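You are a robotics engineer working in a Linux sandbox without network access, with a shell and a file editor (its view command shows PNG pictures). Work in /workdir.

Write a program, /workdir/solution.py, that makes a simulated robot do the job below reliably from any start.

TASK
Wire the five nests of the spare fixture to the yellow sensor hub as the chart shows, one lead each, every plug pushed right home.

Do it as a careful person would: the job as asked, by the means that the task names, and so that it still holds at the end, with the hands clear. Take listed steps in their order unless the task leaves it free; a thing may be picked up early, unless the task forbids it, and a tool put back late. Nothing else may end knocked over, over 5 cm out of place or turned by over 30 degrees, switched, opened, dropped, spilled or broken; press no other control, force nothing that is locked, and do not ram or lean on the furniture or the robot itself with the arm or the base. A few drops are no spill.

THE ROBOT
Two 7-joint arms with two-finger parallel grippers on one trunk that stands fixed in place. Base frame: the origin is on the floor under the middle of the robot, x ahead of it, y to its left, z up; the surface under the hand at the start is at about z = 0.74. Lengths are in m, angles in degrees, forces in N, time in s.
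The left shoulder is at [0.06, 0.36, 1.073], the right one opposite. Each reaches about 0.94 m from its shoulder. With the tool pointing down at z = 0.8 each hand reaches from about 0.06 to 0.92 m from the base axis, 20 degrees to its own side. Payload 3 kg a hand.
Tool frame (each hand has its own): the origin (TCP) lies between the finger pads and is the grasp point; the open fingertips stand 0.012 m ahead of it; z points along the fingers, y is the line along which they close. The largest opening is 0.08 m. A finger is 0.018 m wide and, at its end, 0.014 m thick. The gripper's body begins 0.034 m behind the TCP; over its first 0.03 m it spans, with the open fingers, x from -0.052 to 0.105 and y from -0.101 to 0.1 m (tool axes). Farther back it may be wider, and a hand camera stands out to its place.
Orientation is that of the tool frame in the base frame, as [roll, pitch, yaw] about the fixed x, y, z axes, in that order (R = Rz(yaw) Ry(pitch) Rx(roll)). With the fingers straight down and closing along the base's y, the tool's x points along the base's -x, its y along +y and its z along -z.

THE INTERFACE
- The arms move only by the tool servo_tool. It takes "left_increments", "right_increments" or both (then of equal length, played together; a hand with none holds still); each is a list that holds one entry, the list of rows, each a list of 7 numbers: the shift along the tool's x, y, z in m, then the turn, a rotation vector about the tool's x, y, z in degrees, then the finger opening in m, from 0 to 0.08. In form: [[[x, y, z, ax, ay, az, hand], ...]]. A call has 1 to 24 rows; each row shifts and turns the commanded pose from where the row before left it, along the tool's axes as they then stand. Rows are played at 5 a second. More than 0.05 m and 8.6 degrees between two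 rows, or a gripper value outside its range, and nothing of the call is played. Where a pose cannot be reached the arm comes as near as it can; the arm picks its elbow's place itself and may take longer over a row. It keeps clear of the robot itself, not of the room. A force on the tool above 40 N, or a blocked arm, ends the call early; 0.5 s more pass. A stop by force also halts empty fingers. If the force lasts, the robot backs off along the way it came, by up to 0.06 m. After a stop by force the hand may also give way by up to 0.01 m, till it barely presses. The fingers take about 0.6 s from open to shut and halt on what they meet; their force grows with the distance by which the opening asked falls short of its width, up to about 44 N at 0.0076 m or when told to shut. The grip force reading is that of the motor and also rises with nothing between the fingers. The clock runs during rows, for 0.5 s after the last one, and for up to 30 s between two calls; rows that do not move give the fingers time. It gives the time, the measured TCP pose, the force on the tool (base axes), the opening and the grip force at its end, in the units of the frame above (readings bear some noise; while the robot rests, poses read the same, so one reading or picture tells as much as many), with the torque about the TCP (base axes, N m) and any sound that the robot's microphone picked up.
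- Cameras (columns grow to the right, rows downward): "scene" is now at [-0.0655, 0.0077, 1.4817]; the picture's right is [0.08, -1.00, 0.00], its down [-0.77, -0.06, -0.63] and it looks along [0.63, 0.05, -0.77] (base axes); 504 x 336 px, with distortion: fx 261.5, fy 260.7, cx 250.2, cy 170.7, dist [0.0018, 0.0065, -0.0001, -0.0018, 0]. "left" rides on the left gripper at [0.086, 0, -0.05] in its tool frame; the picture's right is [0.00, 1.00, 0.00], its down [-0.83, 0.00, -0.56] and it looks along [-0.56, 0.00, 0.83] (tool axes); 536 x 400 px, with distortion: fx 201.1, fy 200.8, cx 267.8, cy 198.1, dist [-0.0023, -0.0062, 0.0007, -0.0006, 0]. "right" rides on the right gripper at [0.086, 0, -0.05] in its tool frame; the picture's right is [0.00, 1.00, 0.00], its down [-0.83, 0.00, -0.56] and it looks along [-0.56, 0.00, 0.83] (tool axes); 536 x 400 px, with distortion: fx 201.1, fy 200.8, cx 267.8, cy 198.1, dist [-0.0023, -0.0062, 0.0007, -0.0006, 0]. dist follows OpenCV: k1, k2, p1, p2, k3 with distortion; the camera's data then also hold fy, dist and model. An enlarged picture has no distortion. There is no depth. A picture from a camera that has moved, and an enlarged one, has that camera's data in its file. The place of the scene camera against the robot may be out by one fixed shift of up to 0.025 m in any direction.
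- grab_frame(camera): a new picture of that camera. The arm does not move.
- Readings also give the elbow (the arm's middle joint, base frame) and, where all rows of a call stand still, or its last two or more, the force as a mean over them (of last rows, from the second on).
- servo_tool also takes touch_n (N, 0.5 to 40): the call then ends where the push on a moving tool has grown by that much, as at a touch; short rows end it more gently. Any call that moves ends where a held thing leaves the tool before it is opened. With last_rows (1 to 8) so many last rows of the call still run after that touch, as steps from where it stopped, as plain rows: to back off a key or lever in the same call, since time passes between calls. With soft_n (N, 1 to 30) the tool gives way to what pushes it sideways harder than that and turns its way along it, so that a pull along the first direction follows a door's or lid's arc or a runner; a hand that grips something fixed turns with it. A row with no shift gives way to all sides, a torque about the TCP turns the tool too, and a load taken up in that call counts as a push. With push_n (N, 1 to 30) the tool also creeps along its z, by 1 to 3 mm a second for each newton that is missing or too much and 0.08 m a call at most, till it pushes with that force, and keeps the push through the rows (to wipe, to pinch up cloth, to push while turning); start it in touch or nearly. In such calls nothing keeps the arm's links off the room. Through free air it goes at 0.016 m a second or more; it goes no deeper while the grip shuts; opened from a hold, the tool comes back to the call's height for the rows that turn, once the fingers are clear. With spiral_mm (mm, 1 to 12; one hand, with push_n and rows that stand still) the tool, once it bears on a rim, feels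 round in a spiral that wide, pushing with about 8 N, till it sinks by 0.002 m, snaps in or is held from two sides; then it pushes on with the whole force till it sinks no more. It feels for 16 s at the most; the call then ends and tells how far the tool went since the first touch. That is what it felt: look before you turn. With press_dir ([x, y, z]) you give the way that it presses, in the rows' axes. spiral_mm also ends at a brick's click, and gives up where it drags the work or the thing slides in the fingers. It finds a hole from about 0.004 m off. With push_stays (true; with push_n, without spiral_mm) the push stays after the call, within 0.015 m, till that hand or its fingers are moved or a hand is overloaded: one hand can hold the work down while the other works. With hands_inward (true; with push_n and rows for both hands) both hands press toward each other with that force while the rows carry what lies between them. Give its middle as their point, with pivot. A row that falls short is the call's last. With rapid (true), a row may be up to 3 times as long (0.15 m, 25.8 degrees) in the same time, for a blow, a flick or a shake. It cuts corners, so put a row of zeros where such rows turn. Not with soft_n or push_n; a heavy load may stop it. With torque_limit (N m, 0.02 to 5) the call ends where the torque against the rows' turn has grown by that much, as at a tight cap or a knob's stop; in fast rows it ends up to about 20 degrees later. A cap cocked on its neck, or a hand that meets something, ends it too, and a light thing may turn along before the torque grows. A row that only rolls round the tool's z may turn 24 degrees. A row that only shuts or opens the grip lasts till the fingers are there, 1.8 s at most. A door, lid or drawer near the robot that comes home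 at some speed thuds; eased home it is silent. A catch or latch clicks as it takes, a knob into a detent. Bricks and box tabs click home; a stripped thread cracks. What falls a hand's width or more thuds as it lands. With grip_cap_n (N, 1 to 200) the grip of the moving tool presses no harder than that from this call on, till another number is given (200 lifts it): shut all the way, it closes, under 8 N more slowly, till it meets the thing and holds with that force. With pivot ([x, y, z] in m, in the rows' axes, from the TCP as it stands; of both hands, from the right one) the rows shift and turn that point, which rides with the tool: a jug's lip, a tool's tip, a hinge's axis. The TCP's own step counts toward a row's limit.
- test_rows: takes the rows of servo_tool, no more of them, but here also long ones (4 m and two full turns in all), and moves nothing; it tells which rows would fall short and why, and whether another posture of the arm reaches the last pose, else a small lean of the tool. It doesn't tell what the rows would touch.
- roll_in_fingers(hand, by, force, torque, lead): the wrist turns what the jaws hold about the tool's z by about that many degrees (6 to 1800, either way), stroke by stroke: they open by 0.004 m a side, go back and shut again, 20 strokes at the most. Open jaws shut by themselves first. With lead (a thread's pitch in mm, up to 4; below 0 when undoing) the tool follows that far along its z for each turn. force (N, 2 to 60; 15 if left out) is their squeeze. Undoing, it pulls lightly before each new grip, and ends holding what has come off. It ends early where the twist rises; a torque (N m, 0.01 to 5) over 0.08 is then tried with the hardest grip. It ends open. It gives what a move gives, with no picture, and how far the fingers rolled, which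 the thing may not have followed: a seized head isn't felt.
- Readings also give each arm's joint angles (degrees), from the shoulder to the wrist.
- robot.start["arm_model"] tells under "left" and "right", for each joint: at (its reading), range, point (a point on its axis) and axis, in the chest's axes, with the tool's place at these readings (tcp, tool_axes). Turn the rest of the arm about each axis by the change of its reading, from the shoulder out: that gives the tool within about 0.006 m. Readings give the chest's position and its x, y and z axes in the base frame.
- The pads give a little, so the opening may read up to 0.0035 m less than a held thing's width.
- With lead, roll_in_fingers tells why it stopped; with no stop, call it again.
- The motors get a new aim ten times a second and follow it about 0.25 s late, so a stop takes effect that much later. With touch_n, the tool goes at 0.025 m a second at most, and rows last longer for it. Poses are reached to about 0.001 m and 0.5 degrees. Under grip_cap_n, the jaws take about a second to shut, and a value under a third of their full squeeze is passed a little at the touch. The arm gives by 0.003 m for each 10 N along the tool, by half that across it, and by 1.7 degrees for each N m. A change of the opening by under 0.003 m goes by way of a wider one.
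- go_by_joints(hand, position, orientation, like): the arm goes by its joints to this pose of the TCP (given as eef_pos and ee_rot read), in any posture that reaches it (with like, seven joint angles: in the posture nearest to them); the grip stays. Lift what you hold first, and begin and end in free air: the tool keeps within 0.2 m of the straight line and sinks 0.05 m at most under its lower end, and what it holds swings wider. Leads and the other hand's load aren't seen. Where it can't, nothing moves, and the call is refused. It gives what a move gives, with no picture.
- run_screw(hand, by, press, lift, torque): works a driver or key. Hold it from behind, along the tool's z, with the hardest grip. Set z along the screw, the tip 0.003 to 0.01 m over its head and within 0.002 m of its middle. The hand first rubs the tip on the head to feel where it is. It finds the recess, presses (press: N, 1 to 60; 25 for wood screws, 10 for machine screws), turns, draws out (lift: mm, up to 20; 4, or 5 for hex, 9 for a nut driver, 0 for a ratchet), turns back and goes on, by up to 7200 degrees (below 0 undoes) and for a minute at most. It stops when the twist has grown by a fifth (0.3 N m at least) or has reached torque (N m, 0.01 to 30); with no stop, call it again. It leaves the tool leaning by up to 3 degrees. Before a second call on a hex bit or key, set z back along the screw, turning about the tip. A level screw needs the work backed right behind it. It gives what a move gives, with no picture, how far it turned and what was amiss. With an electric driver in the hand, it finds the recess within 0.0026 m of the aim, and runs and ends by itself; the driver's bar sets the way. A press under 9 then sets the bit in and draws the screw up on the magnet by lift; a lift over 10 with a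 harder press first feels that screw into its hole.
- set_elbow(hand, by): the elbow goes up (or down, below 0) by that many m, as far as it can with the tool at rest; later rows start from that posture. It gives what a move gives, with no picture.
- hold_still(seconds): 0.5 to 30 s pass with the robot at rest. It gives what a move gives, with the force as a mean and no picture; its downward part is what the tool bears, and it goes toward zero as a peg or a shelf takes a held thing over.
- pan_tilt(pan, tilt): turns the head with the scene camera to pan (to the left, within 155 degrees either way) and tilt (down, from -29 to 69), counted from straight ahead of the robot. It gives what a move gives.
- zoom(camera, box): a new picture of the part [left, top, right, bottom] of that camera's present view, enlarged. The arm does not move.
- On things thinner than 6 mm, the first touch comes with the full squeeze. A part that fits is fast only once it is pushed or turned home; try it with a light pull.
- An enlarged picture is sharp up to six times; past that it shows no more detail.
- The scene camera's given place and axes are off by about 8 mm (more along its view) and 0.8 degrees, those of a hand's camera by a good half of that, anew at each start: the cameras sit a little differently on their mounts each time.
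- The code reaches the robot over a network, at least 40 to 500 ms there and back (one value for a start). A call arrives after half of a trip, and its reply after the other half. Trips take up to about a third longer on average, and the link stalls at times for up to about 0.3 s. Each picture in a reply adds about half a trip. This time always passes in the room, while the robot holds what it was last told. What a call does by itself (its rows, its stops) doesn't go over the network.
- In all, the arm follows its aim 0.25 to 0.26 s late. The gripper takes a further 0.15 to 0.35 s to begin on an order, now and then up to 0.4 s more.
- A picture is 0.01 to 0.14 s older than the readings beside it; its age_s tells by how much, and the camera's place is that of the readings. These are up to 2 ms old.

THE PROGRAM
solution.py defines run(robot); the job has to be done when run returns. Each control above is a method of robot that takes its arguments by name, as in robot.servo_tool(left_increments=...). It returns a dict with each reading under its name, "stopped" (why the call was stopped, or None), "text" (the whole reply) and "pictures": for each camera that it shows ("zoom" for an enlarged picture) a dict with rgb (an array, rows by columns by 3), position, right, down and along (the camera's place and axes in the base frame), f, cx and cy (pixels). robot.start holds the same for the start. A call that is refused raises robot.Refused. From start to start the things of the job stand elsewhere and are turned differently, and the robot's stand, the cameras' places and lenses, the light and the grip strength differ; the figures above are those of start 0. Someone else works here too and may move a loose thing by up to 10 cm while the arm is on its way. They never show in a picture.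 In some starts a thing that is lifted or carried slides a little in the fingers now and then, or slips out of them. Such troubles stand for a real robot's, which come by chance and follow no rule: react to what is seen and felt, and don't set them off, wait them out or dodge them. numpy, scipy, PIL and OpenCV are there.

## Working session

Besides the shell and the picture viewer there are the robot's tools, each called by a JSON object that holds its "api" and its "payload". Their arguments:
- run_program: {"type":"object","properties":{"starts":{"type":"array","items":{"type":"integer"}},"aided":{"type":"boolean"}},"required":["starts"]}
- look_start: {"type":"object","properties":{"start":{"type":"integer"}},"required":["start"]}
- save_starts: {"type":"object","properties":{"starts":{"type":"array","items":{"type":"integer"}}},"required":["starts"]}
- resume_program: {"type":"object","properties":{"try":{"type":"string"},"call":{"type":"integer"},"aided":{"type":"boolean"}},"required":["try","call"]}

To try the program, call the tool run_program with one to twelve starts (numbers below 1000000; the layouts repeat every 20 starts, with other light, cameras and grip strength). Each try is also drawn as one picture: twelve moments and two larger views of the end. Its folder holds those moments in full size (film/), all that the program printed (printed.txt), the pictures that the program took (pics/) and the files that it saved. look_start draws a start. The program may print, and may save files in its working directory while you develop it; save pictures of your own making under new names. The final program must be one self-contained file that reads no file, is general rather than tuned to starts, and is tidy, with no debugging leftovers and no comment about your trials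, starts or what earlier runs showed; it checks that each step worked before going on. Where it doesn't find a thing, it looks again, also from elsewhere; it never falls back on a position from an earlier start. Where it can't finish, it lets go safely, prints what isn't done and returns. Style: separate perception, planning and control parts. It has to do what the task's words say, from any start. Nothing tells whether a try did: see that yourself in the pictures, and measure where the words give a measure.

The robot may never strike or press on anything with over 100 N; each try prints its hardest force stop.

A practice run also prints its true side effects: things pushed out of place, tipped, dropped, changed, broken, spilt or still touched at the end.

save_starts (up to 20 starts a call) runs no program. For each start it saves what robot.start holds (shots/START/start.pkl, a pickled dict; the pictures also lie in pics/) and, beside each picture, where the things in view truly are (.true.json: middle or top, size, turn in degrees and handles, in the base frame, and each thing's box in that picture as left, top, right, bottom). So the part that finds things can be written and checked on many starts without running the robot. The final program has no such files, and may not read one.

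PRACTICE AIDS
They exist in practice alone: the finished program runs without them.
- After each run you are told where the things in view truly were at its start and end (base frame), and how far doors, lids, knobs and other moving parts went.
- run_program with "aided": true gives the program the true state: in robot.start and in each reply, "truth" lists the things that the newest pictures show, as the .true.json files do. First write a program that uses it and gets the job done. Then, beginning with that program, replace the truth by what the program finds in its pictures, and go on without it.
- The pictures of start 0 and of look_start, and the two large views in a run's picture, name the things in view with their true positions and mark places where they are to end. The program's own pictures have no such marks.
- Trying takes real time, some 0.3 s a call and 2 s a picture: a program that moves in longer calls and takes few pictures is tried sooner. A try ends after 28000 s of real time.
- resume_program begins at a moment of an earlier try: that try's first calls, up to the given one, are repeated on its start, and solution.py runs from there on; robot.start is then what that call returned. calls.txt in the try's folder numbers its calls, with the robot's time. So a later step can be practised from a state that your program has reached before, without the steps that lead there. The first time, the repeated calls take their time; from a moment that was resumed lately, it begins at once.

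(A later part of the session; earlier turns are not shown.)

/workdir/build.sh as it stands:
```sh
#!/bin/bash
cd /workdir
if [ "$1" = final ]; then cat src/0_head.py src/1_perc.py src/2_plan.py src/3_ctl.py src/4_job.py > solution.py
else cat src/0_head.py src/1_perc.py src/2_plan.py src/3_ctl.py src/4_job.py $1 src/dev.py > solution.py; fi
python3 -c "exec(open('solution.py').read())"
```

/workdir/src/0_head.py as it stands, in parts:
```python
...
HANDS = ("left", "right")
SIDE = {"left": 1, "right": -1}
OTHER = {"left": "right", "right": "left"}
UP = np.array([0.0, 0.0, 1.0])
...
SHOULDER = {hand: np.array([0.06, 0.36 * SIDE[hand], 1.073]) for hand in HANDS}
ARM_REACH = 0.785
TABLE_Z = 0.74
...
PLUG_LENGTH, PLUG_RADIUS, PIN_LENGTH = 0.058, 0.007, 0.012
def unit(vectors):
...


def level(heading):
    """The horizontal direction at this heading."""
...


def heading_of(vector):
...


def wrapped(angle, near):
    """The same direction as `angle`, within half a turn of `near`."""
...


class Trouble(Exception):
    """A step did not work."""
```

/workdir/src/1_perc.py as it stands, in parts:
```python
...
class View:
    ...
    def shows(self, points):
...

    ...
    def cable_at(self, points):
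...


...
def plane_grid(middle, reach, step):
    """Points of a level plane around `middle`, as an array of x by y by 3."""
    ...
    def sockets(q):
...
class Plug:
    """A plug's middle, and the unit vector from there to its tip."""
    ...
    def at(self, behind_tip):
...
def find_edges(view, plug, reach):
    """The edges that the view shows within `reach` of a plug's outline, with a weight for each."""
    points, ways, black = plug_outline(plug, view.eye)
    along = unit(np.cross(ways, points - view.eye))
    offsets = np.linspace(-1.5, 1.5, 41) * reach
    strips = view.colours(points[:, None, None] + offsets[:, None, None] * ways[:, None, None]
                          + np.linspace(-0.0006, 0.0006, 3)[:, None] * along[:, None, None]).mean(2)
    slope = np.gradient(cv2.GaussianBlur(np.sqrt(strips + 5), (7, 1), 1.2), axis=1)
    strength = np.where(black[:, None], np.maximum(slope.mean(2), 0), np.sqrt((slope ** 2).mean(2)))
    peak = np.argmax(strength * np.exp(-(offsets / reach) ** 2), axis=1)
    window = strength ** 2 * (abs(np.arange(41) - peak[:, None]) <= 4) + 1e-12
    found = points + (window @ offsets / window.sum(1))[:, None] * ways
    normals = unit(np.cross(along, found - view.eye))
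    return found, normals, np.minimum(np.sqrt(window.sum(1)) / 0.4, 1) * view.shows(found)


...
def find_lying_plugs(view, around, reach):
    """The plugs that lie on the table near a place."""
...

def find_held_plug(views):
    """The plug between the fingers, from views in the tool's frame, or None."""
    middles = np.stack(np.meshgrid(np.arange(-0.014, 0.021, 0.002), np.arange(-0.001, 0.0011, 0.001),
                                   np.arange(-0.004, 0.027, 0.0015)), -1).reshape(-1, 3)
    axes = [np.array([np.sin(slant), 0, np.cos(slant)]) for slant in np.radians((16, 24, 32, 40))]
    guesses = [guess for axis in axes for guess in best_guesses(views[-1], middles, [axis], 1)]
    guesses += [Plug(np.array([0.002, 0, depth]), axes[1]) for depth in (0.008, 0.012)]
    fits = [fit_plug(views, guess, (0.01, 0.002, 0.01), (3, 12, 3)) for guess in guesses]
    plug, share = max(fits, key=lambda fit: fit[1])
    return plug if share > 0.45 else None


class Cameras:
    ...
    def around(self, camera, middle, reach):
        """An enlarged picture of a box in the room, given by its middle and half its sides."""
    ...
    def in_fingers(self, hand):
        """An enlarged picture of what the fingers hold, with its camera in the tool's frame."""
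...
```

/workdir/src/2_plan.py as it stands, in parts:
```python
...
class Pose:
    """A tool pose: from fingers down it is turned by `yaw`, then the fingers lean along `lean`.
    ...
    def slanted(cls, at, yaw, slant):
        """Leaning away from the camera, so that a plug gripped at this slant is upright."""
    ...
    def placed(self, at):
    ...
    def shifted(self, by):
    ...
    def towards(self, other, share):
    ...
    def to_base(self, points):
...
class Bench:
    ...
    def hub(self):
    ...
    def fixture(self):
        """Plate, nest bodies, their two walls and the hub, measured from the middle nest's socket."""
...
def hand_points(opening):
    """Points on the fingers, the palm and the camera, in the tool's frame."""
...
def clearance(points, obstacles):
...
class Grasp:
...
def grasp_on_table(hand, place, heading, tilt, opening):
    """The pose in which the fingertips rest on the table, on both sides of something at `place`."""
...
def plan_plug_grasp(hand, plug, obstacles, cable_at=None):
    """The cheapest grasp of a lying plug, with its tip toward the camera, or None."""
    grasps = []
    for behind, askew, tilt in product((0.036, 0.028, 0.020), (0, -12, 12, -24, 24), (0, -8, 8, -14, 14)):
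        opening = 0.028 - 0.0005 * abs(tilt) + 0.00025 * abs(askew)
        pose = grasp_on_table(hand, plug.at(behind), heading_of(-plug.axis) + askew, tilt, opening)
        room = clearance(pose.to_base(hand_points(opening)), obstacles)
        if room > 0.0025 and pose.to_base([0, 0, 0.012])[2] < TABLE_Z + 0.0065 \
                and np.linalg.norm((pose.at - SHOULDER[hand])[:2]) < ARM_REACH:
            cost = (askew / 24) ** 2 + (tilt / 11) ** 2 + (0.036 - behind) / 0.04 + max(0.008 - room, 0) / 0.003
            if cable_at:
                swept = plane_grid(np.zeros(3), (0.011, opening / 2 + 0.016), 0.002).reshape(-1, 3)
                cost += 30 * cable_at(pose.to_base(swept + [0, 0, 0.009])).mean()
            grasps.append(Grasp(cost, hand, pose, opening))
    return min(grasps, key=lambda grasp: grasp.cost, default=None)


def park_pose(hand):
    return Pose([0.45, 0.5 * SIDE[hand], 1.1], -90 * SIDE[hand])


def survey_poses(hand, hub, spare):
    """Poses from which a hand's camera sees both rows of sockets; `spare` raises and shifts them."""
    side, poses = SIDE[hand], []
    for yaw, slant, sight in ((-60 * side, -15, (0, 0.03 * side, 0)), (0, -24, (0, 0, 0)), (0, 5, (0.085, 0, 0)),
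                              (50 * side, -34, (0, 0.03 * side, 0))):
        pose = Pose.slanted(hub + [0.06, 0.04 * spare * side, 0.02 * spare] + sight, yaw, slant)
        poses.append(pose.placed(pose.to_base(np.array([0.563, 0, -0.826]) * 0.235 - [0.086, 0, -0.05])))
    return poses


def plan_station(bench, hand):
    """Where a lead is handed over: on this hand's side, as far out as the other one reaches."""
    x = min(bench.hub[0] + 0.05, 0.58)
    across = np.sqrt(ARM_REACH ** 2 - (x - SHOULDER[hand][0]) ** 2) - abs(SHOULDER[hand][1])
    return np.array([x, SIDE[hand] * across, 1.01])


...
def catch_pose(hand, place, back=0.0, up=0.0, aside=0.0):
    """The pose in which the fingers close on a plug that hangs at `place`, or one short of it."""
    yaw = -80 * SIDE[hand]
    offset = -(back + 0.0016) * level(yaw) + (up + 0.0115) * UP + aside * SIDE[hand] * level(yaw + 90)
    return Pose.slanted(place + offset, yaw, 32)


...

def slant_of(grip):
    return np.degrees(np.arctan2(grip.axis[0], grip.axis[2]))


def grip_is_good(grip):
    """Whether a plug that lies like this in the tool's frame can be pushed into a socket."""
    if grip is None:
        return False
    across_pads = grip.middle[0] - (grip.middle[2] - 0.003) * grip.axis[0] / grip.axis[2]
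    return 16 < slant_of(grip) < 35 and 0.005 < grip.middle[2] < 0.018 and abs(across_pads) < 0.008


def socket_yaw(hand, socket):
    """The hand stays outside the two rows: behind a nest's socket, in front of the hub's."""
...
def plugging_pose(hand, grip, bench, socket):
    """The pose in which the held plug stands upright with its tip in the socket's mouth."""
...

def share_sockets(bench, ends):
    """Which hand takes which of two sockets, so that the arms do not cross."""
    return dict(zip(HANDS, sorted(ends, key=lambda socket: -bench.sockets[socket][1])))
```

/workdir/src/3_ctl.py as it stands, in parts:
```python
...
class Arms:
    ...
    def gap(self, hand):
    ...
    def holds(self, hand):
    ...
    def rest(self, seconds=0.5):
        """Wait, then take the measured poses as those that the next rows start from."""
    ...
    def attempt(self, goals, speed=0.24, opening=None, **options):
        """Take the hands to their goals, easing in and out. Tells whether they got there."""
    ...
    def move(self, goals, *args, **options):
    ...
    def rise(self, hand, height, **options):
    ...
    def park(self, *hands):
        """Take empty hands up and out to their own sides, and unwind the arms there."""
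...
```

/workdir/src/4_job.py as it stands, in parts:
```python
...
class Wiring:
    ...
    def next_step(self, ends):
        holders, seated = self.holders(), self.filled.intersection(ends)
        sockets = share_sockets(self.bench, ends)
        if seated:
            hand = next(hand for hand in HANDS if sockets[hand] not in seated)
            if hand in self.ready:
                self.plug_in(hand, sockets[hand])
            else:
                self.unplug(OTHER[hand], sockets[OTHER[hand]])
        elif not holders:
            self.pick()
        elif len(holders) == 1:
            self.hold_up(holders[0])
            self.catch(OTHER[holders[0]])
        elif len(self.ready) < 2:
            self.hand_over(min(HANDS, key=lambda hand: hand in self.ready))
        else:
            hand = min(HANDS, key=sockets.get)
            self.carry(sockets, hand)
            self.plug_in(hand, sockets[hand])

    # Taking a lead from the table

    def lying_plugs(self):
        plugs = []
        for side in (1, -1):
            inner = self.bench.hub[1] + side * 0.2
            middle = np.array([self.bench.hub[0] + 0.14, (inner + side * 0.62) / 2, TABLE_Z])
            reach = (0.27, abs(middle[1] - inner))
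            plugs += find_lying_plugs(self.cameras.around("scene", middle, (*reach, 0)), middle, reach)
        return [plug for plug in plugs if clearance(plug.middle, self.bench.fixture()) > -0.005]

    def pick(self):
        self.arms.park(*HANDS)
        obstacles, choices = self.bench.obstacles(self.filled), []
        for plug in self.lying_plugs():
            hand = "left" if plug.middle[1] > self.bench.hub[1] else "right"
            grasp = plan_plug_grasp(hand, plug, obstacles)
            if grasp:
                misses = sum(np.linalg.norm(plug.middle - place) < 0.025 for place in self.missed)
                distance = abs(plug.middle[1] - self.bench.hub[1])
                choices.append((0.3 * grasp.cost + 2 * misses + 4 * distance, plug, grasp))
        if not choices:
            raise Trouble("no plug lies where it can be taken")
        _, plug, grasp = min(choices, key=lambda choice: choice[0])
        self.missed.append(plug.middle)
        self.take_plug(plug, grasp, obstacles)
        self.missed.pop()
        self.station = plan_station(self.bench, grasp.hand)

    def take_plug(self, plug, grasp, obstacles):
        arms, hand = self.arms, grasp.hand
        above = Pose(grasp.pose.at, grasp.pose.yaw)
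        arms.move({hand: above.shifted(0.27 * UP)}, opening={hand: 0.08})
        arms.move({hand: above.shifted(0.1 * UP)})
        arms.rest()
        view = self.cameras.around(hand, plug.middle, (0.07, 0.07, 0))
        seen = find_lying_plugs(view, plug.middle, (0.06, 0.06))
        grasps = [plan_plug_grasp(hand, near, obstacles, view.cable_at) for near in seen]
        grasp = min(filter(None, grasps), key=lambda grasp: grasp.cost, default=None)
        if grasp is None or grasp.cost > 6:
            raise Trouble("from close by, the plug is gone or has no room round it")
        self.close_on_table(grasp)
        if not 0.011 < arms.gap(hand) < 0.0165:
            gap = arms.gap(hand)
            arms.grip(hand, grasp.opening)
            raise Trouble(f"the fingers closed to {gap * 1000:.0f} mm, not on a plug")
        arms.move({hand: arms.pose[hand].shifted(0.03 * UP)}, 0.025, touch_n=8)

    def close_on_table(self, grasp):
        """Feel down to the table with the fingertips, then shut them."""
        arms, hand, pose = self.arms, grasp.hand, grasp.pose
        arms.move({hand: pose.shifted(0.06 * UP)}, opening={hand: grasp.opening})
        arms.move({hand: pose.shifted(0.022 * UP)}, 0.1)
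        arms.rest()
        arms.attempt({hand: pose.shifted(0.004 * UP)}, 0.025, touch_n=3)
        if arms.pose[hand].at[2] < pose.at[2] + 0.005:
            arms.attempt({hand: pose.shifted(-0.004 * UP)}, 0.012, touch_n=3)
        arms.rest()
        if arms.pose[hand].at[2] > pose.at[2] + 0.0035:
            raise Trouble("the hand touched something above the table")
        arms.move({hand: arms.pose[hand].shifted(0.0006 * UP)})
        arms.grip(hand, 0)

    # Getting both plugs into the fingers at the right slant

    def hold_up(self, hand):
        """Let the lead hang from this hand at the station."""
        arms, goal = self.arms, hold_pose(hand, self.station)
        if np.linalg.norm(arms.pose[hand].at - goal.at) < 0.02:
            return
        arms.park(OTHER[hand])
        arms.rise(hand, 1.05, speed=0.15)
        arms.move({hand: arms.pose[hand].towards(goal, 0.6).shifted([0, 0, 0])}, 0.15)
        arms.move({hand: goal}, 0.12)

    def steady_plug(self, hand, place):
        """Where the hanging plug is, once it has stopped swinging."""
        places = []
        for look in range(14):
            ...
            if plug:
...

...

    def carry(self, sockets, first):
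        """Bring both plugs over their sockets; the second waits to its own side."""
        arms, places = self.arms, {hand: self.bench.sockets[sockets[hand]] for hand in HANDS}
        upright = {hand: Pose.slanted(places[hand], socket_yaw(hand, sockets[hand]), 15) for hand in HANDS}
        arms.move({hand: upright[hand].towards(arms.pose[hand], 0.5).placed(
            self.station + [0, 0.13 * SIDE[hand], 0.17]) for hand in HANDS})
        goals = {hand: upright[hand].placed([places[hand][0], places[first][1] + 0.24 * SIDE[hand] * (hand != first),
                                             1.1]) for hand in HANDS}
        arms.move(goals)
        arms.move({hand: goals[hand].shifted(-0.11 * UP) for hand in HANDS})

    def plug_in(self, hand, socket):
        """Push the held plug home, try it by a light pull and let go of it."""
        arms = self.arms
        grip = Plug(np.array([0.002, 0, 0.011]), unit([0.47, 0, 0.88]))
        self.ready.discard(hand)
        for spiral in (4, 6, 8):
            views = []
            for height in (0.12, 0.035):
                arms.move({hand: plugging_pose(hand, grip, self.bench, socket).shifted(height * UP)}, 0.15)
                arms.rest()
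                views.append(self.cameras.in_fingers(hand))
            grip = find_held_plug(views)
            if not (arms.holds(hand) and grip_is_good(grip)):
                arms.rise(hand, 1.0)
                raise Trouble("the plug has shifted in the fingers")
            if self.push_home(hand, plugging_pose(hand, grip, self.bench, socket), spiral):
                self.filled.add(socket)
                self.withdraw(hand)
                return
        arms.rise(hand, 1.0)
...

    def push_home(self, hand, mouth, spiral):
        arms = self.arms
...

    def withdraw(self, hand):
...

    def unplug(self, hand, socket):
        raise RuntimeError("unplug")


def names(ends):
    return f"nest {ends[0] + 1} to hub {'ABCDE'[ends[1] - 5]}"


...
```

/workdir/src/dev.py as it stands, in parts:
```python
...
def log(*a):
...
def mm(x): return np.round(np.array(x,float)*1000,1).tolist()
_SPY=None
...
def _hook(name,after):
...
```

View /workdir/tmp/m.png

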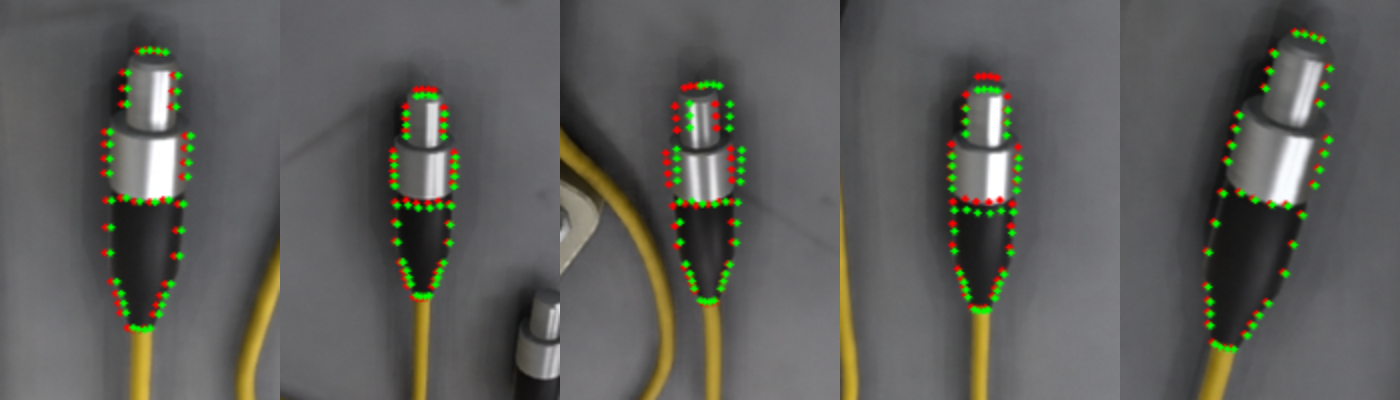

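```bash
cd /workdir && python3 - <<'EOF'
p='/workdir/src/1_perc.py'; s=open(p).read()
s=s.replace('''def find_held_plug(views):''','''def find_cable(views, around, reach):
    """Points near a place that all the views show as cable, and the cable's direction at each."""
    grid = plane_grid(np.append(around[:2], TABLE_Z + 0.0025), (reach, reach), 0.002).reshape(-1, 3)
    points = (grid + np.arange(0, 0.12, 0.002)[:, None, None] * UP).reshape(-1, 3)
    for view in views:
        points = points[view.cable_at(points) & view.shows(points)] if len(points) else points
    found = []
    for point in points[::max(len(points) // 80, 1)]:
        near = points[np.linalg.norm(points - point, axis=1) < 0.012]
        if len(near) > 8:
            spread, ways = np.linalg.eigh(np.cov(near.T))
            if spread[2] > 4 * spread[1]:
                found.append((near.mean(0), ways[:, 2]))
    return found


def find_held_plug(views):''')
open(p,'w').write(s)

p='/workdir/src/2_plan.py'; s=open(p).read()
s=s.replace('''def park_pose(hand):''','''def plan_cable_grasp(hand, place, direction, obstacles):
    """The cheapest pinch of the cable where it runs through `place`, or None."""
    grasps, opening = [], 0.022
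    for askew, raised in product((0, 180, -25, 25, 155, 205), (0, 0.002, 0.004)):
        pose = grasp_on_table(hand, place, heading_of(direction) + askew, 0, opening)
        pose = pose.shifted(max(place[2] - 0.007 + raised - TABLE_Z, 0) * UP)
        room = clearance(pose.shifted(0.003 * UP).to_base(hand_points(opening)), obstacles)
        if room > 0.0025 and within_reach(hand, pose):
            cost = abs(wrapped(2 * askew, 0)) / 50 + raised / 0.004 + max(0.012 - room, 0) / 0.005 \\
                + (place[2] - TABLE_Z) / 0.02 + 3 * abs(direction[2]) + abs(pose.yaw + 110 * SIDE[hand]) / 180
            grasps.append(Grasp(cost, hand, pose, opening))
    return min(grasps, key=lambda grasp: grasp.cost, default=None)


def within_reach(hand, pose):
    return np.linalg.norm((pose.at - SHOULDER[hand])[:2]) < ARM_REACH


def laying_poses(bench, hand):
    """The way along which a hanging lead is laid out on the free table beside the fixture."""
    y = np.clip(bench.hub[1] + 0.43 * SIDE[hand], -0.54, 0.54)
    return (Pose([bench.hub[0] + 0.2, y, TABLE_Z + 0.5], -90 * SIDE[hand], 20 * level(0)),
            Pose([bench.hub[0] + 0.2, y, TABLE_Z + 0.27], -90 * SIDE[hand], 10 * level(0)),
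            Pose([bench.hub[0] - 0.02, y, TABLE_Z + 0.06], -90 * SIDE[hand]))


def looking_pose(place, yaw, slant, distance):
    """The pose in which the hand's camera looks at a place from this distance."""
    pose = Pose.slanted(place, yaw, slant)
    return pose.placed(pose.to_base(np.array([0.563, 0, -0.826]) * distance - [0.086, 0, -0.05]))


def park_pose(hand):''')
s=s.replace('''                and np.linalg.norm((pose.at - SHOULDER[hand])[:2]) < ARM_REACH:
''','''                and within_reach(hand, pose):
''').replace('''TABLE_Z + 0.0065 \\
                and within''','''TABLE_Z + 0.0065 and within''')
i=s.index('def survey_poses'); j=s.index('def plan_station')
s=s[:i]+'''def survey_poses(hand, hub, spare):
    """Poses from which a hand's camera sees both rows of sockets; `spare` raises and shifts them."""
    side = SIDE[hand]
    middle = hub + [0.06, 0.04 * spare * side, 0.02 * spare]
    return [looking_pose(middle + [ahead, aside * side, 0], yaw * side, slant, 0.235) for yaw, slant, ahead, aside
            in ((-60, -15, 0, 0.03), (0, -24, 0, 0), (0, 5, 0.085, 0), (50, -34, 0, 0.03))]


'''+s[j:]
s=s.replace('''    offset = -(back + 0.0016) * level(yaw) + (up + 0.0115) * UP + aside * SIDE[hand] * level(yaw + 90)
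    return Pose.slanted(place + offset, yaw, 32)''','''    offset = -(back + 0.001) * level(yaw) + (up + 0.0115) * UP + aside * SIDE[hand] * level(yaw + 90)
    return Pose.slanted(place + offset, yaw, 29)''')
s=s.replace('return 16 < slant_of(grip) < 35 and','return 14 < slant_of(grip) < 39 and')
s=s.replace('''def share_sockets(''','''def waiting_pose(hand, bench, sockets):
    """Where a hand keeps its plug while the other one works at its socket."""
    place = [bench.sockets[sockets[hand]][0], bench.sockets[sockets[OTHER[hand]]][1] + 0.24 * SIDE[hand], 0.99]
    return Pose.slanted(place, socket_yaw(hand, sockets[hand]), 15)


def share_sockets(''')
s=s.replace('''def slant_of(grip):''','''USUAL_GRIP = Plug(np.array([0.004, 0, 0.011]), unit([0.46, 0, 0.89]))


def slant_of(grip):''')
open(p,'w').write(s)

p='/workdir/src/4_job.py'; s=open(p).read()
i=s.index('    # Taking a lead from the table'); j=s.index('    def take_plug')
s=s[:i]+'''    # Taking a lead from the table

    def table_views(self):
        """For each hand, a view of the table on its side and the part of it to search."""
        views = {}
        for hand in HANDS:
            inner = self.bench.hub[1] + 0.12 * SIDE[hand]
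            middle = np.array([self.bench.hub[0] + 0.11, (inner + 0.62 * SIDE[hand]) / 2, TABLE_Z])
            reach = (0.24, abs(middle[1] - inner))
            views[hand] = self.cameras.around("scene", middle, (0.2, reach[1] - 0.03, 0)), middle, reach
        return views

    def misses_at(self, place):
        return sum(np.linalg.norm(place - missed) < 0.03 for missed in self.missed)

    def pick(self):
        """Take a lead by a plug, the one next to the fixture first; else lay one out anew."""
        self.arms.park(*HANDS)
        obstacles, views, choices = self.bench.obstacles(self.filled), self.table_views(), []
        for hand in HANDS:
            for plug in find_lying_plugs(*views[hand]):
                grasp = plan_plug_grasp(hand, plug, obstacles)
                if grasp and self.misses_at(plug.middle) < 2:
                    distance = abs(plug.middle[1] - self.bench.hub[1])
                    choices.append((0.3 * grasp.cost + 3 * self.misses_at(plug.middle) + 4 * distance, plug, grasp))
        if not choices:
            return self.lay_out_anew(views, obstacles)
        _, plug, grasp = min(choices, key=lambda choice: choice[0])
        self.missed.append(plug.middle)
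        self.station = plan_station(self.bench, grasp.hand)
        self.take_plug(plug, grasp, obstacles)
        self.lift(grasp.hand)
        self.missed.pop()

    def lay_out_anew(self, views, obstacles):
        """Pinch a loose cable, lift its lead and lay it down where there is room."""
        arms, places = self.arms, []
        for hand, (view, middle, reach) in views.items():
            grid = plane_grid(middle, reach, 0.004).reshape(-1, 3)
            for place in grid[view.cable_at(grid) & view.shows(grid)]:
                if place[0] < self.bench.hub[0] + 0.25:
                    room = min(clearance(place, obstacles), 0.1)
                    places.append((self.misses_at(place) * 0.1 - room, hand, place))
        if not places:
            raise Trouble("no loose lead is to be seen")
        _, hand, place = min(places, key=lambda choice: choice[0])
        self.missed.append(place)
        views = []
        for yaw, slant in ((-90, -10), (-30, -10), (-150, -10), (-90, -45)):
            arms.attempt({hand: looking_pose(place, yaw * SIDE[hand], slant, 0.33)})
            arms.rest()
            views.append(self.cameras.around(hand, place + 0.03 * UP, (0.08, 0.08, 0.03)))
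        grasps = [plan_cable_grasp(hand, *piece, obstacles) for piece in find_cable(views, place, 0.08)]
        grasp = min(filter(None, grasps), default=None,
                    key=lambda grasp: grasp.cost + 2 * self.misses_at(grasp.pose.at))
        if grasp is None:
            raise Trouble("the cable has no room round it")
        self.missed.append(grasp.pose.at)
        arms.move({hand: grasp.pose.placed([*grasp.pose.at[:2], 1.0])}, opening={hand: grasp.opening})
        self.close_on_table(grasp)
        if not arms.holds(hand):
            raise Trouble("the fingers missed the cable")
        self.lift(hand)
        self.lay_down(hand)

    def lift(self, hand):
        """Raise a lead till it hangs free. One that is caught fast is put back."""
        arms, start = self.arms, self.arms.pose[hand]
        top = Pose([min(start.at[0], 0.62), start.at[1], TABLE_Z + 0.5], start.yaw, 15 * level(0))
        for goal in (start.shifted(0.1 * UP), top):
            if not arms.attempt({hand: goal}, 0.1, touch_n=5):
                if arms.holds(hand):
                    arms.attempt({hand: start.shifted(0.02 * UP)}, 0.1)
                arms.grip(hand, 0.03)
                raise Trouble("the lead is caught or has slipped out")

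    def lay_down(self, hand):
        arms = self.arms
        for pose in laying_poses(self.bench, hand):
            arms.move({hand: pose}, 0.12)
        arms.attempt({hand: arms.pose[hand].shifted(-0.04 * UP)}, 0.05, touch_n=2.5)
        arms.grip(hand, 0.04)
        arms.park(hand)

'''+s[j:]
s=s.replace('''        arms.move({hand: arms.pose[hand].shifted(0.03 * UP)}, 0.025, touch_n=8)
''','')
s=s.replace('''        arms.rise(hand, 1.05, speed=0.15)
        arms.move({hand: arms.pose[hand].towards(goal, 0.6).shifted([0, 0, 0])}, 0.15)
        arms.move({hand: goal}, 0.12)
''','''        arms.rise(hand, TABLE_Z + 0.5, speed=0.1, touch_n=5)
        arms.move({hand: goal}, 0.12)
''')
i=s.index('    def carry'); j=s.index('    def push_home')
s=s[:i]+'''    def carry(self, sockets, first):
        """Bring the first plug over its socket, and the second to where it waits."""
        arms, second = self.arms, OTHER[first]
        goals = {first: plugging_pose(first, USUAL_GRIP, self.bench, sockets[first]).shifted(0.18 * UP),
                 second: waiting_pose(second, self.bench, sockets)}
        arms.move({hand: goals[hand].towards(arms.pose[hand], 0.5).placed(
            self.station + [0, 0.13 * SIDE[hand], 0.17]) for hand in HANDS})
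        arms.move({hand: goals[hand].shifted(0.12 * UP) for hand in HANDS})
        arms.move(goals)

    def plug_in(self, hand, socket):
        """Push the held plug home, try it by a light pull and let go of it."""
        arms, grip = self.arms, USUAL_GRIP
        for spiral in (4, 6, 8):
            views = []
            for height in (0.12, 0.035):
                arms.move({hand: plugging_pose(hand, grip, self.bench, socket).shifted(height * UP)}, 0.15)
                arms.rest()
                views.append(self.cameras.in_fingers(hand))
            grip = find_held_plug(views)
            if not (arms.holds(hand) and grip_is_good(grip)):
                break
            if self.push_home(hand, plugging_pose(hand, grip, self.bench, socket), spiral):
                self.filled.add(socket)
                return self.withdraw(hand)
        self.ready.discard(hand)
        arms.rise(hand, 1.0)
        raise Trouble("the plug does not go home" if grip_is_good(grip) else "the plug has shifted in the fingers")

'''+s[j:]
i=s.index('    def unplug'); j=s.index('def names')
s=s[:i]+'''    def unplug(self, hand, sockets):
        """Take a seated plug out again, to start afresh with its lead."""
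        arms, other = self.arms, OTHER[hand]
        if arms.holds(other):
            arms.move({other: waiting_pose(other, self.bench, sockets)})
        else:
            arms.park(other)
        seat = plugging_pose(hand, USUAL_GRIP, self.bench, sockets[hand]).shifted(-PIN_LENGTH * UP)
        outside = seat.shifted(0.035 * (UP - level(seat.yaw)))
        arms.rise(hand, 1.0)
        arms.move({hand: outside.shifted(0.2 * UP)}, opening={hand: 0.036})
        arms.move({hand: outside.shifted(0.06 * UP)}, 0.15)
        arms.rest()
        for goal in (outside, seat):
            arms.move({hand: goal}, 0.05, touch_n=8)
        arms.grip(hand, 0)
        if not 0.012 < arms.gap(hand) < 0.0165:
            self.withdraw(hand)
            raise Trouble("the fingers did not close on the seated plug")
        self.filled.discard(sockets[hand])
        arms.move({hand: seat.shifted(0.03 * UP)}, 0.03)
        arms.rise(hand, 1.0, speed=0.1, touch_n=5)
        if grip_is_good(find_held_plug([self.cameras.in_fingers(hand)])):
            self.ready.add(hand)


'''+s[j:]
s=s.replace("self.unplug(OTHER[hand], sockets[OTHER[hand]])","self.unplug(OTHER[hand], sockets)")
s=s.replace('''        self.close_on_table(grasp)
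        if not 0.011''','''        self.close_on_table(grasp)
        if not 0.011''')
open(p,'w').write(s)

p='/workdir/src/1_perc.py'; s=open(p).read()
s=s.replace('''    return found, normals, np.minimum(np.sqrt(window.sum(1)) / 0.4, 1) * view.shows(found)''','''    trust = np.where(black | (reach < 0.0018), 1, 0.3)
    return found, normals, np.minimum(np.sqrt(window.sum(1)) / 0.4, 1) * view.shows(found) * trust''')
open(p,'w').write(s)
EOF
cat >> src/dev.py <<'EOF'
_hook('find_cable',lambda r,*a:log(' CABLE',_SPY.last,len(r),mm(a[1]),r and (mm(np.min([x[0] for x in r],0)),mm(np.max([x[0] for x in r],0)))))
EOF
./build.sh; python3 t5.py
```

```text
art0/p/0045_pick-take_plug_left.png -12.0 [(np.float64(-11.7), [-0.3, -1.0, -0.2], np.float64(0.975))] | from truth -11.7 [-0.2, -1.0, -0.1] 0.975
rt0/p/0157_pick-take_plug_right.png -36.0 [(np.float64(-35.2), [0.3, -0.8, -0.0], np.float64(0.85))] | from truth -35.2 [0.3, -0.8, -0.1] 0.85
rt0/p/0289_pick-take_plug_right.png 38.0 [(np.float64(37.7), [0.6, -0.1, -0.0], np.float64(0.875))] | from truth 37.7 [0.6, -0.1, 0.0] 0.875
art0/p/0300_pick-take_plug_left.png -29.0 [(np.float64(-28.4), [-0.9, 0.1, -0.1], np.float64(0.775))] | from truth -28.4 [-0.9, 0.0, -0.1] 0.775
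art0/p/0430_pick-take_plug_left.png -13.0 [(np.float64(-12.9), [-0.4, -0.4, -0.2], np.float64(0.8))] | from truth -12.9 [-0.4, -0.4, -0.2] 0.8
```

{"api": "run_program", "payload": {"starts": [0,4,8,13], "aided": true}}

```text
start 0: the program ran to its end; ended at 1457 s after 758 calls; force stops 0; side effects: none; picture: runs/016_start0/film.png
truly, at the start (base frame, m): sensor lead middle [0.559, 0.531, 0.743]; sensor plug middle [0.706, 0.467, 0.747], turned -119.0 degrees; sensor plug middle [0.636, 0.464, 0.747], turned -119.0 degrees; sensor lead middle [0.446, 0.417, 0.743]; sensor plug middle [0.604, 0.398, 0.747], turned -102.0 degrees; sensor plug middle [0.538, 0.376, 0.747], turned -102.0 degrees; sensor lead middle [0.497, 0.335, 0.743]; sensor plug middle [0.656, 0.313, 0.747], turned -103.0 degrees; sensor plug middle [0.589, 0.292, 0.747], turned -103.0 degrees; sensor lead middle [0.613, -0.274, 0.743]; sensor plug middle [0.727, -0.17, 0.747], turned -52.0 degrees; sensor plug middle [0.702, -0.235, 0.747], turned -52.0 degrees; sensor lead middle [0.488, -0.316, 0.743]; sensor plug middle [0.626, -0.396, 0.747], turned -126.0 degrees; sensor plug middle [0.556, -0.391, 0.747], turned -126.0 degrees
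truly, at the end (base frame, m): sensor lead middle [0.472, 0.082, 0.814]; sensor plug middle [0.518, 0.103, 0.79], turned 123.0 degrees; sensor plug middle [0.433, 0.128, 0.79], turned 12.0 degrees; sensor lead middle [0.425, 0.007, 0.807]; sensor plug middle [0.433, -0.088, 0.79], turned -34.0 degrees; sensor plug middle [0.518, 0.011, 0.79], turned 171.0 degrees; sensor lead middle [0.427, 0.107, 0.82]; sensor plug middle [0.433, -0.034, 0.79], turned -34.0 degrees; sensor plug middle [0.518, 0.196, 0.79], turned 169.0 degrees; sensor lead middle [0.443, -0.105, 0.848]; sensor plug middle [0.518, -0.176, 0.791], turned -15.0 degrees; sensor plug middle [0.433, 0.02, 0.79], turned -124.0 degrees; sensor lead middle [0.427, -0.027, 0.826]; sensor plug middle [0.518, -0.083, 0.79], turned 6.0 degrees; sensor plug middle [0.433, 0.075, 0.79], turned -123.0 degrees
nest 4 to hub B: from close by, the plug is gone or has no room round it
nest 4 to hub B: a move ended early: stopped in row 10 (right hand): the held thing left the tool; the commanded pose is now the measured one
nest 5 to hub C: from close by, the plug is gone or has no room round it

start 4: the program ran to its end; ended at 1656 s after 980 calls; force stops 0; side effects: sw lead b is still touched; sw lead is still touched; picture: runs/016_start4/film.png
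truly, at the start (base frame, m): sensor lead middle [0.593, 0.394, 0.745]; sensor plug middle [0.756, 0.384, 0.747], turned -98.0 degrees; sensor plug middle [0.682, 0.358, 0.747], turned -97.0 degrees; sensor lead middle [0.623, 0.327, 0.745]; sensor plug middle [0.777, 0.287, 0.747], turned -104.0 degrees; sensor plug middle [0.709, 0.275, 0.747], turned -108.0 degrees; sensor lead middle [0.573, 0.271, 0.743]; sensor plug middle [0.709, 0.186, 0.747], turned -128.0 degrees; sensor plug middle [0.64, 0.195, 0.747], turned -128.0 degrees; sensor lead middle [0.653, -0.281, 0.777]; sensor plug middle [0.779, -0.278, 0.747], turned -75.0 degrees; sensor plug middle [0.724, -0.329, 0.747], turned -75.0 degrees; sensor lead middle [0.478, -0.408, 0.743]; sensor plug middle [0.632, -0.452, 0.747], turned -111.0 degrees; sensor plug middle [0.563, -0.464, 0.747], turned -111.0 degrees
truly, at the end (base frame, m): sensor lead middle [0.481, -0.004, 0.883]; sensor plug middle [0.568, 0.096, 0.79], turned -13.0 degrees; sensor plug middle [0.483, -0.134, 0.79], turned 146.0 degrees; sensor lead middle [0.481, -0.086, 0.81]; sensor plug middle [0.483, -0.188, 0.79], turned -34.0 degrees; sensor plug middle [0.568, -0.09, 0.79], turned 168.0 degrees; sensor lead middle [0.553, 0.046, 0.823]; sensor plug middle [0.483, 0.028, 0.79], turned -11.0 degrees; sensor plug middle [0.568, 0.003, 0.79], turned 147.0 degrees; sensor lead middle [0.513, -0.211, 1.288]; sensor plug middle [0.497, -0.206, 1.072], turned -10.0 degrees; sensor plug middle [0.569, -0.31, 1.431], turned 37.0 degrees; sensor lead middle [0.476, -0.131, 0.825]; sensor plug middle [0.569, -0.183, 0.79], turned 11.0 degrees; sensor plug middle [0.483, -0.026, 0.791], turned -139.0 degrees
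nest 3 to hub E: the caught plug does not lie well in the fingers
nest 3 to hub E: the caught plug does not lie well in the fingers
nest 5 to hub C: the caught plug does not lie well in the fingers
nest 5 to hub C: the caught plug does not lie well in the fingers
nest 5 to hub C: the caught plug does not lie well in the fingers
nest 5 to hub C: the caught plug does not lie well in the fingers
nest 5 to hub C: the caught plug does not lie well in the fingers
nest 5 to hub C: the caught plug does not lie well in the fingers
nest 5 to hub C: the hanging plug is not to be seen from close by
nest 5 to hub C: the caught plug does not lie well in the fingers
nest 5 to hub C: the caught plug does not lie well in the fingers
nest 5 to hub C: the hanging plug is not to be seen from close by
nest 5 to hub C: the hanging plug is not to be seen from close by
nest 5 to hub C: the caught plug does not lie well in the fingers
nest 5 to hub C: the caught plug does not lie well in the fingers
^^^^^
  File "solution.py", line 977, in next_step
    self.catch(OTHER[holders[0]])
    ~~~~~~~~~~^^^^^^^^^^^^^^^^^^^
  File "solution.py", line 1150, in catch
    raise Trouble("the caught plug does not lie well in the fingers")
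<run_path>.Trouble: the caught plug does not lie well in the fingers

start 8: the program ran to its end; ended at 1305 s after 695 calls; force stops 0; side effects: none; picture: runs/016_start8/film.png
truly, at the start (base frame, m): sensor lead middle [0.436, 0.404, 0.745]; sensor plug middle [0.595, 0.421, 0.747], turned -90.0 degrees; sensor plug middle [0.535, 0.384, 0.747], turned -88.0 degrees; sensor lead middle [0.597, 0.403, 0.746]; sensor plug middle [0.746, 0.439, 0.747], turned -73.0 degrees; sensor plug middle [0.699, 0.386, 0.747], turned -73.0 degrees; sensor lead middle [0.497, 0.357, 0.743]; sensor plug middle [0.653, 0.323, 0.747], turned -108.0 degrees; sensor plug middle [0.585, 0.307, 0.747], turned -108.0 degrees; sensor lead middle [0.596, -0.187, 0.766]; sensor plug middle [0.716, -0.282, 0.747], turned -129.0 degrees; sensor plug middle [0.646, -0.272, 0.747], turned -129.0 degrees; sensor lead middle [0.428, -0.324, 0.743]; sensor plug middle [0.588, -0.325, 0.747], turned -96.0 degrees; sensor plug middle [0.525, -0.355, 0.747], turned -96.0 degrees
truly, at the end (base frame, m): sensor lead middle [0.561, -0.079, 0.846]; sensor plug middle [0.483, 0.02, 0.79], turned -11.0 degrees; sensor plug middle [0.568, -0.176, 0.79], turned 144.0 degrees; sensor lead middle [0.485, 0.116, 0.852]; sensor plug middle [0.483, -0.033, 0.79], turned -12.0 degrees; sensor plug middle [0.568, 0.196, 0.79], turned 125.0 degrees; sensor lead middle [0.472, 0.009, 0.814]; sensor plug middle [0.483, -0.088, 0.79], turned -38.0 degrees; sensor plug middle [0.568, 0.011, 0.79], turned 171.0 degrees; sensor lead middle [0.583, 0.024, 0.792]; sensor plug middle [0.482, 0.074, 0.791], turned -101.0 degrees; sensor plug middle [0.518, -0.077, 0.749], turned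 -32.0 degrees; sensor lead middle [0.482, 0.07, 0.823]; sensor plug middle [0.568, 0.103, 0.79], turned 11.0 degrees; sensor plug middle [0.483, 0.128, 0.79], turned -126.0 degrees
nest 4 to hub B: the hand touched something above the table
nest 1 to hub D: the hand touched something above the table
nest 1 to hub D: the hand touched something above the table

start 13: the program ran to its end; ended at 1421 s after 647 calls; force stops 0; side effects: none; picture: runs/016_start13/film.png
truly, at the start (base frame, m): sensor lead middle [0.665, 0.337, 0.743]; sensor plug middle [0.815, 0.392, 0.747], turned -76.0 degrees; sensor plug middle [0.766, 0.342, 0.747], turned -76.0 degrees; sensor lead middle [0.541, 0.299, 0.744]; sensor plug middle [0.701, 0.297, 0.748], turned -94.0 degrees; sensor plug middle [0.638, 0.268, 0.747], turned -96.0 degrees; sensor lead middle [0.701, 0.197, 0.743]; sensor plug middle [0.84, 0.261, 0.747], turned -60.0 degrees; sensor plug middle [0.807, 0.199, 0.747], turned -60.0 degrees; sensor lead middle [0.546, -0.312, 0.743]; sensor plug middle [0.703, -0.345, 0.747], turned -113.0 degrees; sensor plug middle [0.633, -0.354, 0.747], turned -113.0 degrees; sensor lead middle [0.641, -0.5, 0.743]; sensor plug middle [0.783, -0.427, 0.747], turned -68.0 degrees; sensor plug middle [0.741, -0.483, 0.747], turned -68.0 degrees
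truly, at the end (base frame, m): sensor lead middle [0.665, 0.337, 0.743]; sensor plug middle [0.815, 0.392, 0.747], turned -76.0 degrees; sensor plug middle [0.765, 0.341, 0.748], turned -75.0 degrees; sensor lead middle [0.534, -0.089, 0.849]; sensor plug middle [0.533, -0.188, 0.79], turned -40.0 degrees; sensor plug middle [0.618, -0.09, 0.79], turned -169.0 degrees; sensor lead middle [0.701, 0.197, 0.743]; sensor plug middle [0.84, 0.261, 0.747], turned -60.0 degrees; sensor plug middle [0.807, 0.199, 0.747], turned -60.0 degrees; sensor lead middle [0.667, -0.23, 0.786]; sensor plug middle [0.781, -0.335, 0.751], turned -11.0 degrees; sensor plug middle [0.466, -0.209, 0.758], turned -112.0 degrees; sensor lead middle [0.536, -0.039, 0.87]; sensor plug middle [0.618, 0.003, 0.79], turned 9.0 degrees; sensor plug middle [0.533, 0.028, 0.79], turned -127.0 degrees
nest 3 to hub E: the caught plug does not lie well in the fingers
nest 3 to hub E: the caught plug does not lie well in the fingers
nest 2 to hub A: from close by, the plug is gone or has no room round it
nest 4 to hub B: the fingers did not close on the seated plug
nest 4 to hub B: the fingers did not close on the seated plug
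nest 4 to hub B: the fingers did not close on the seated plug
nest 4 to hub B: the fingers did not close on the seated plug
nest 4 to hub B: the fingers did not close on the seated plug
nest 4 to hub B: the fingers did not close on the seated plug
nest 4 to hub B: the fingers did not close on the seated plug
nest 4 to hub B: the fingers did not close on the seated plug
nest 4 to hub B: the fingers did not close on the seated plug
nest 4 to hub B: the fingers did not close on the seated plug
nest 4 to hub B: the fingers did not close on the seated plug
nest 4 to hub B: the fingers did not close on the seated plug
nest 4 to hub B: the fingers did not close on the seated plug
^^^^
  File "solution.py", line 972, in next_step
    self.unplug(OTHER[hand], sockets)
    ~~~~~~~~~~~^^^^^^^^^^^^^^^^^^^^^^
  File "solution.py", line 1234, in unplug
    raise Trouble("the fingers did not close on the seated plug")
<run_path>.Trouble: the fingers did not close on the seated plug
```

```bash
cd /workdir && for s in 0 4 8 13; do d=runs/016_start$s; ls -l --time-style=+%T $d/p/*.png | awk '{print $6}' | sort | sed -n '1p;$p' | tr '\n' ' '; ls $d/p/*.png | wc -l; ls -l --time-style=+%T $d/log.txt $d/film.png | awk '{print $6,$7}'; done; ls -l --time-style=+%T runs/015_start0/p/*.png | awk '{print $6}' | sort | sed -n '1p;$p'; head -20 runs/016_start0/calls.txt; nproc; uptime
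```

```text
17:31:47 18:37:02 158
00:00:00 runs/016_start0/film.png
18:38:53 runs/016_start0/log.txt
17:31:46 18:49:58 257
00:00:00 runs/016_start4/film.png
18:50:04 runs/016_start4/log.txt
17:31:44 18:30:23 135
00:00:00 runs/016_start8/film.png
18:32:08 runs/016_start8/log.txt
17:31:44 18:15:07 115
00:00:00 runs/016_start13/film.png
18:24:39 runs/016_start13/log.txt
16:40:22
17:26:02
1 1.0 s servo_tool
2 1.9 s servo_tool
3 7.0 s servo_tool
4 7.1 s grab_frame
5 12.0 s servo_tool
6 13.3 s hold_still
7 13.4 s grab_frame
8 17.2 s servo_tool
9 18.5 s hold_still
10 18.6 s grab_frame
11 21.0 s servo_tool
12 22.3 s hold_still
13 22.4 s grab_frame
14 26.4 s servo_tool
15 27.7 s hold_still
16 27.8 s grab_frame
17 29.6 s servo_tool
18 33.8 s servo_tool
19 38.0 s servo_tool
20 42.8 s servo_tool
2
 18:52:36 up  4:45,  0 users,  load average: 0.06, 0.01, 0.00
```

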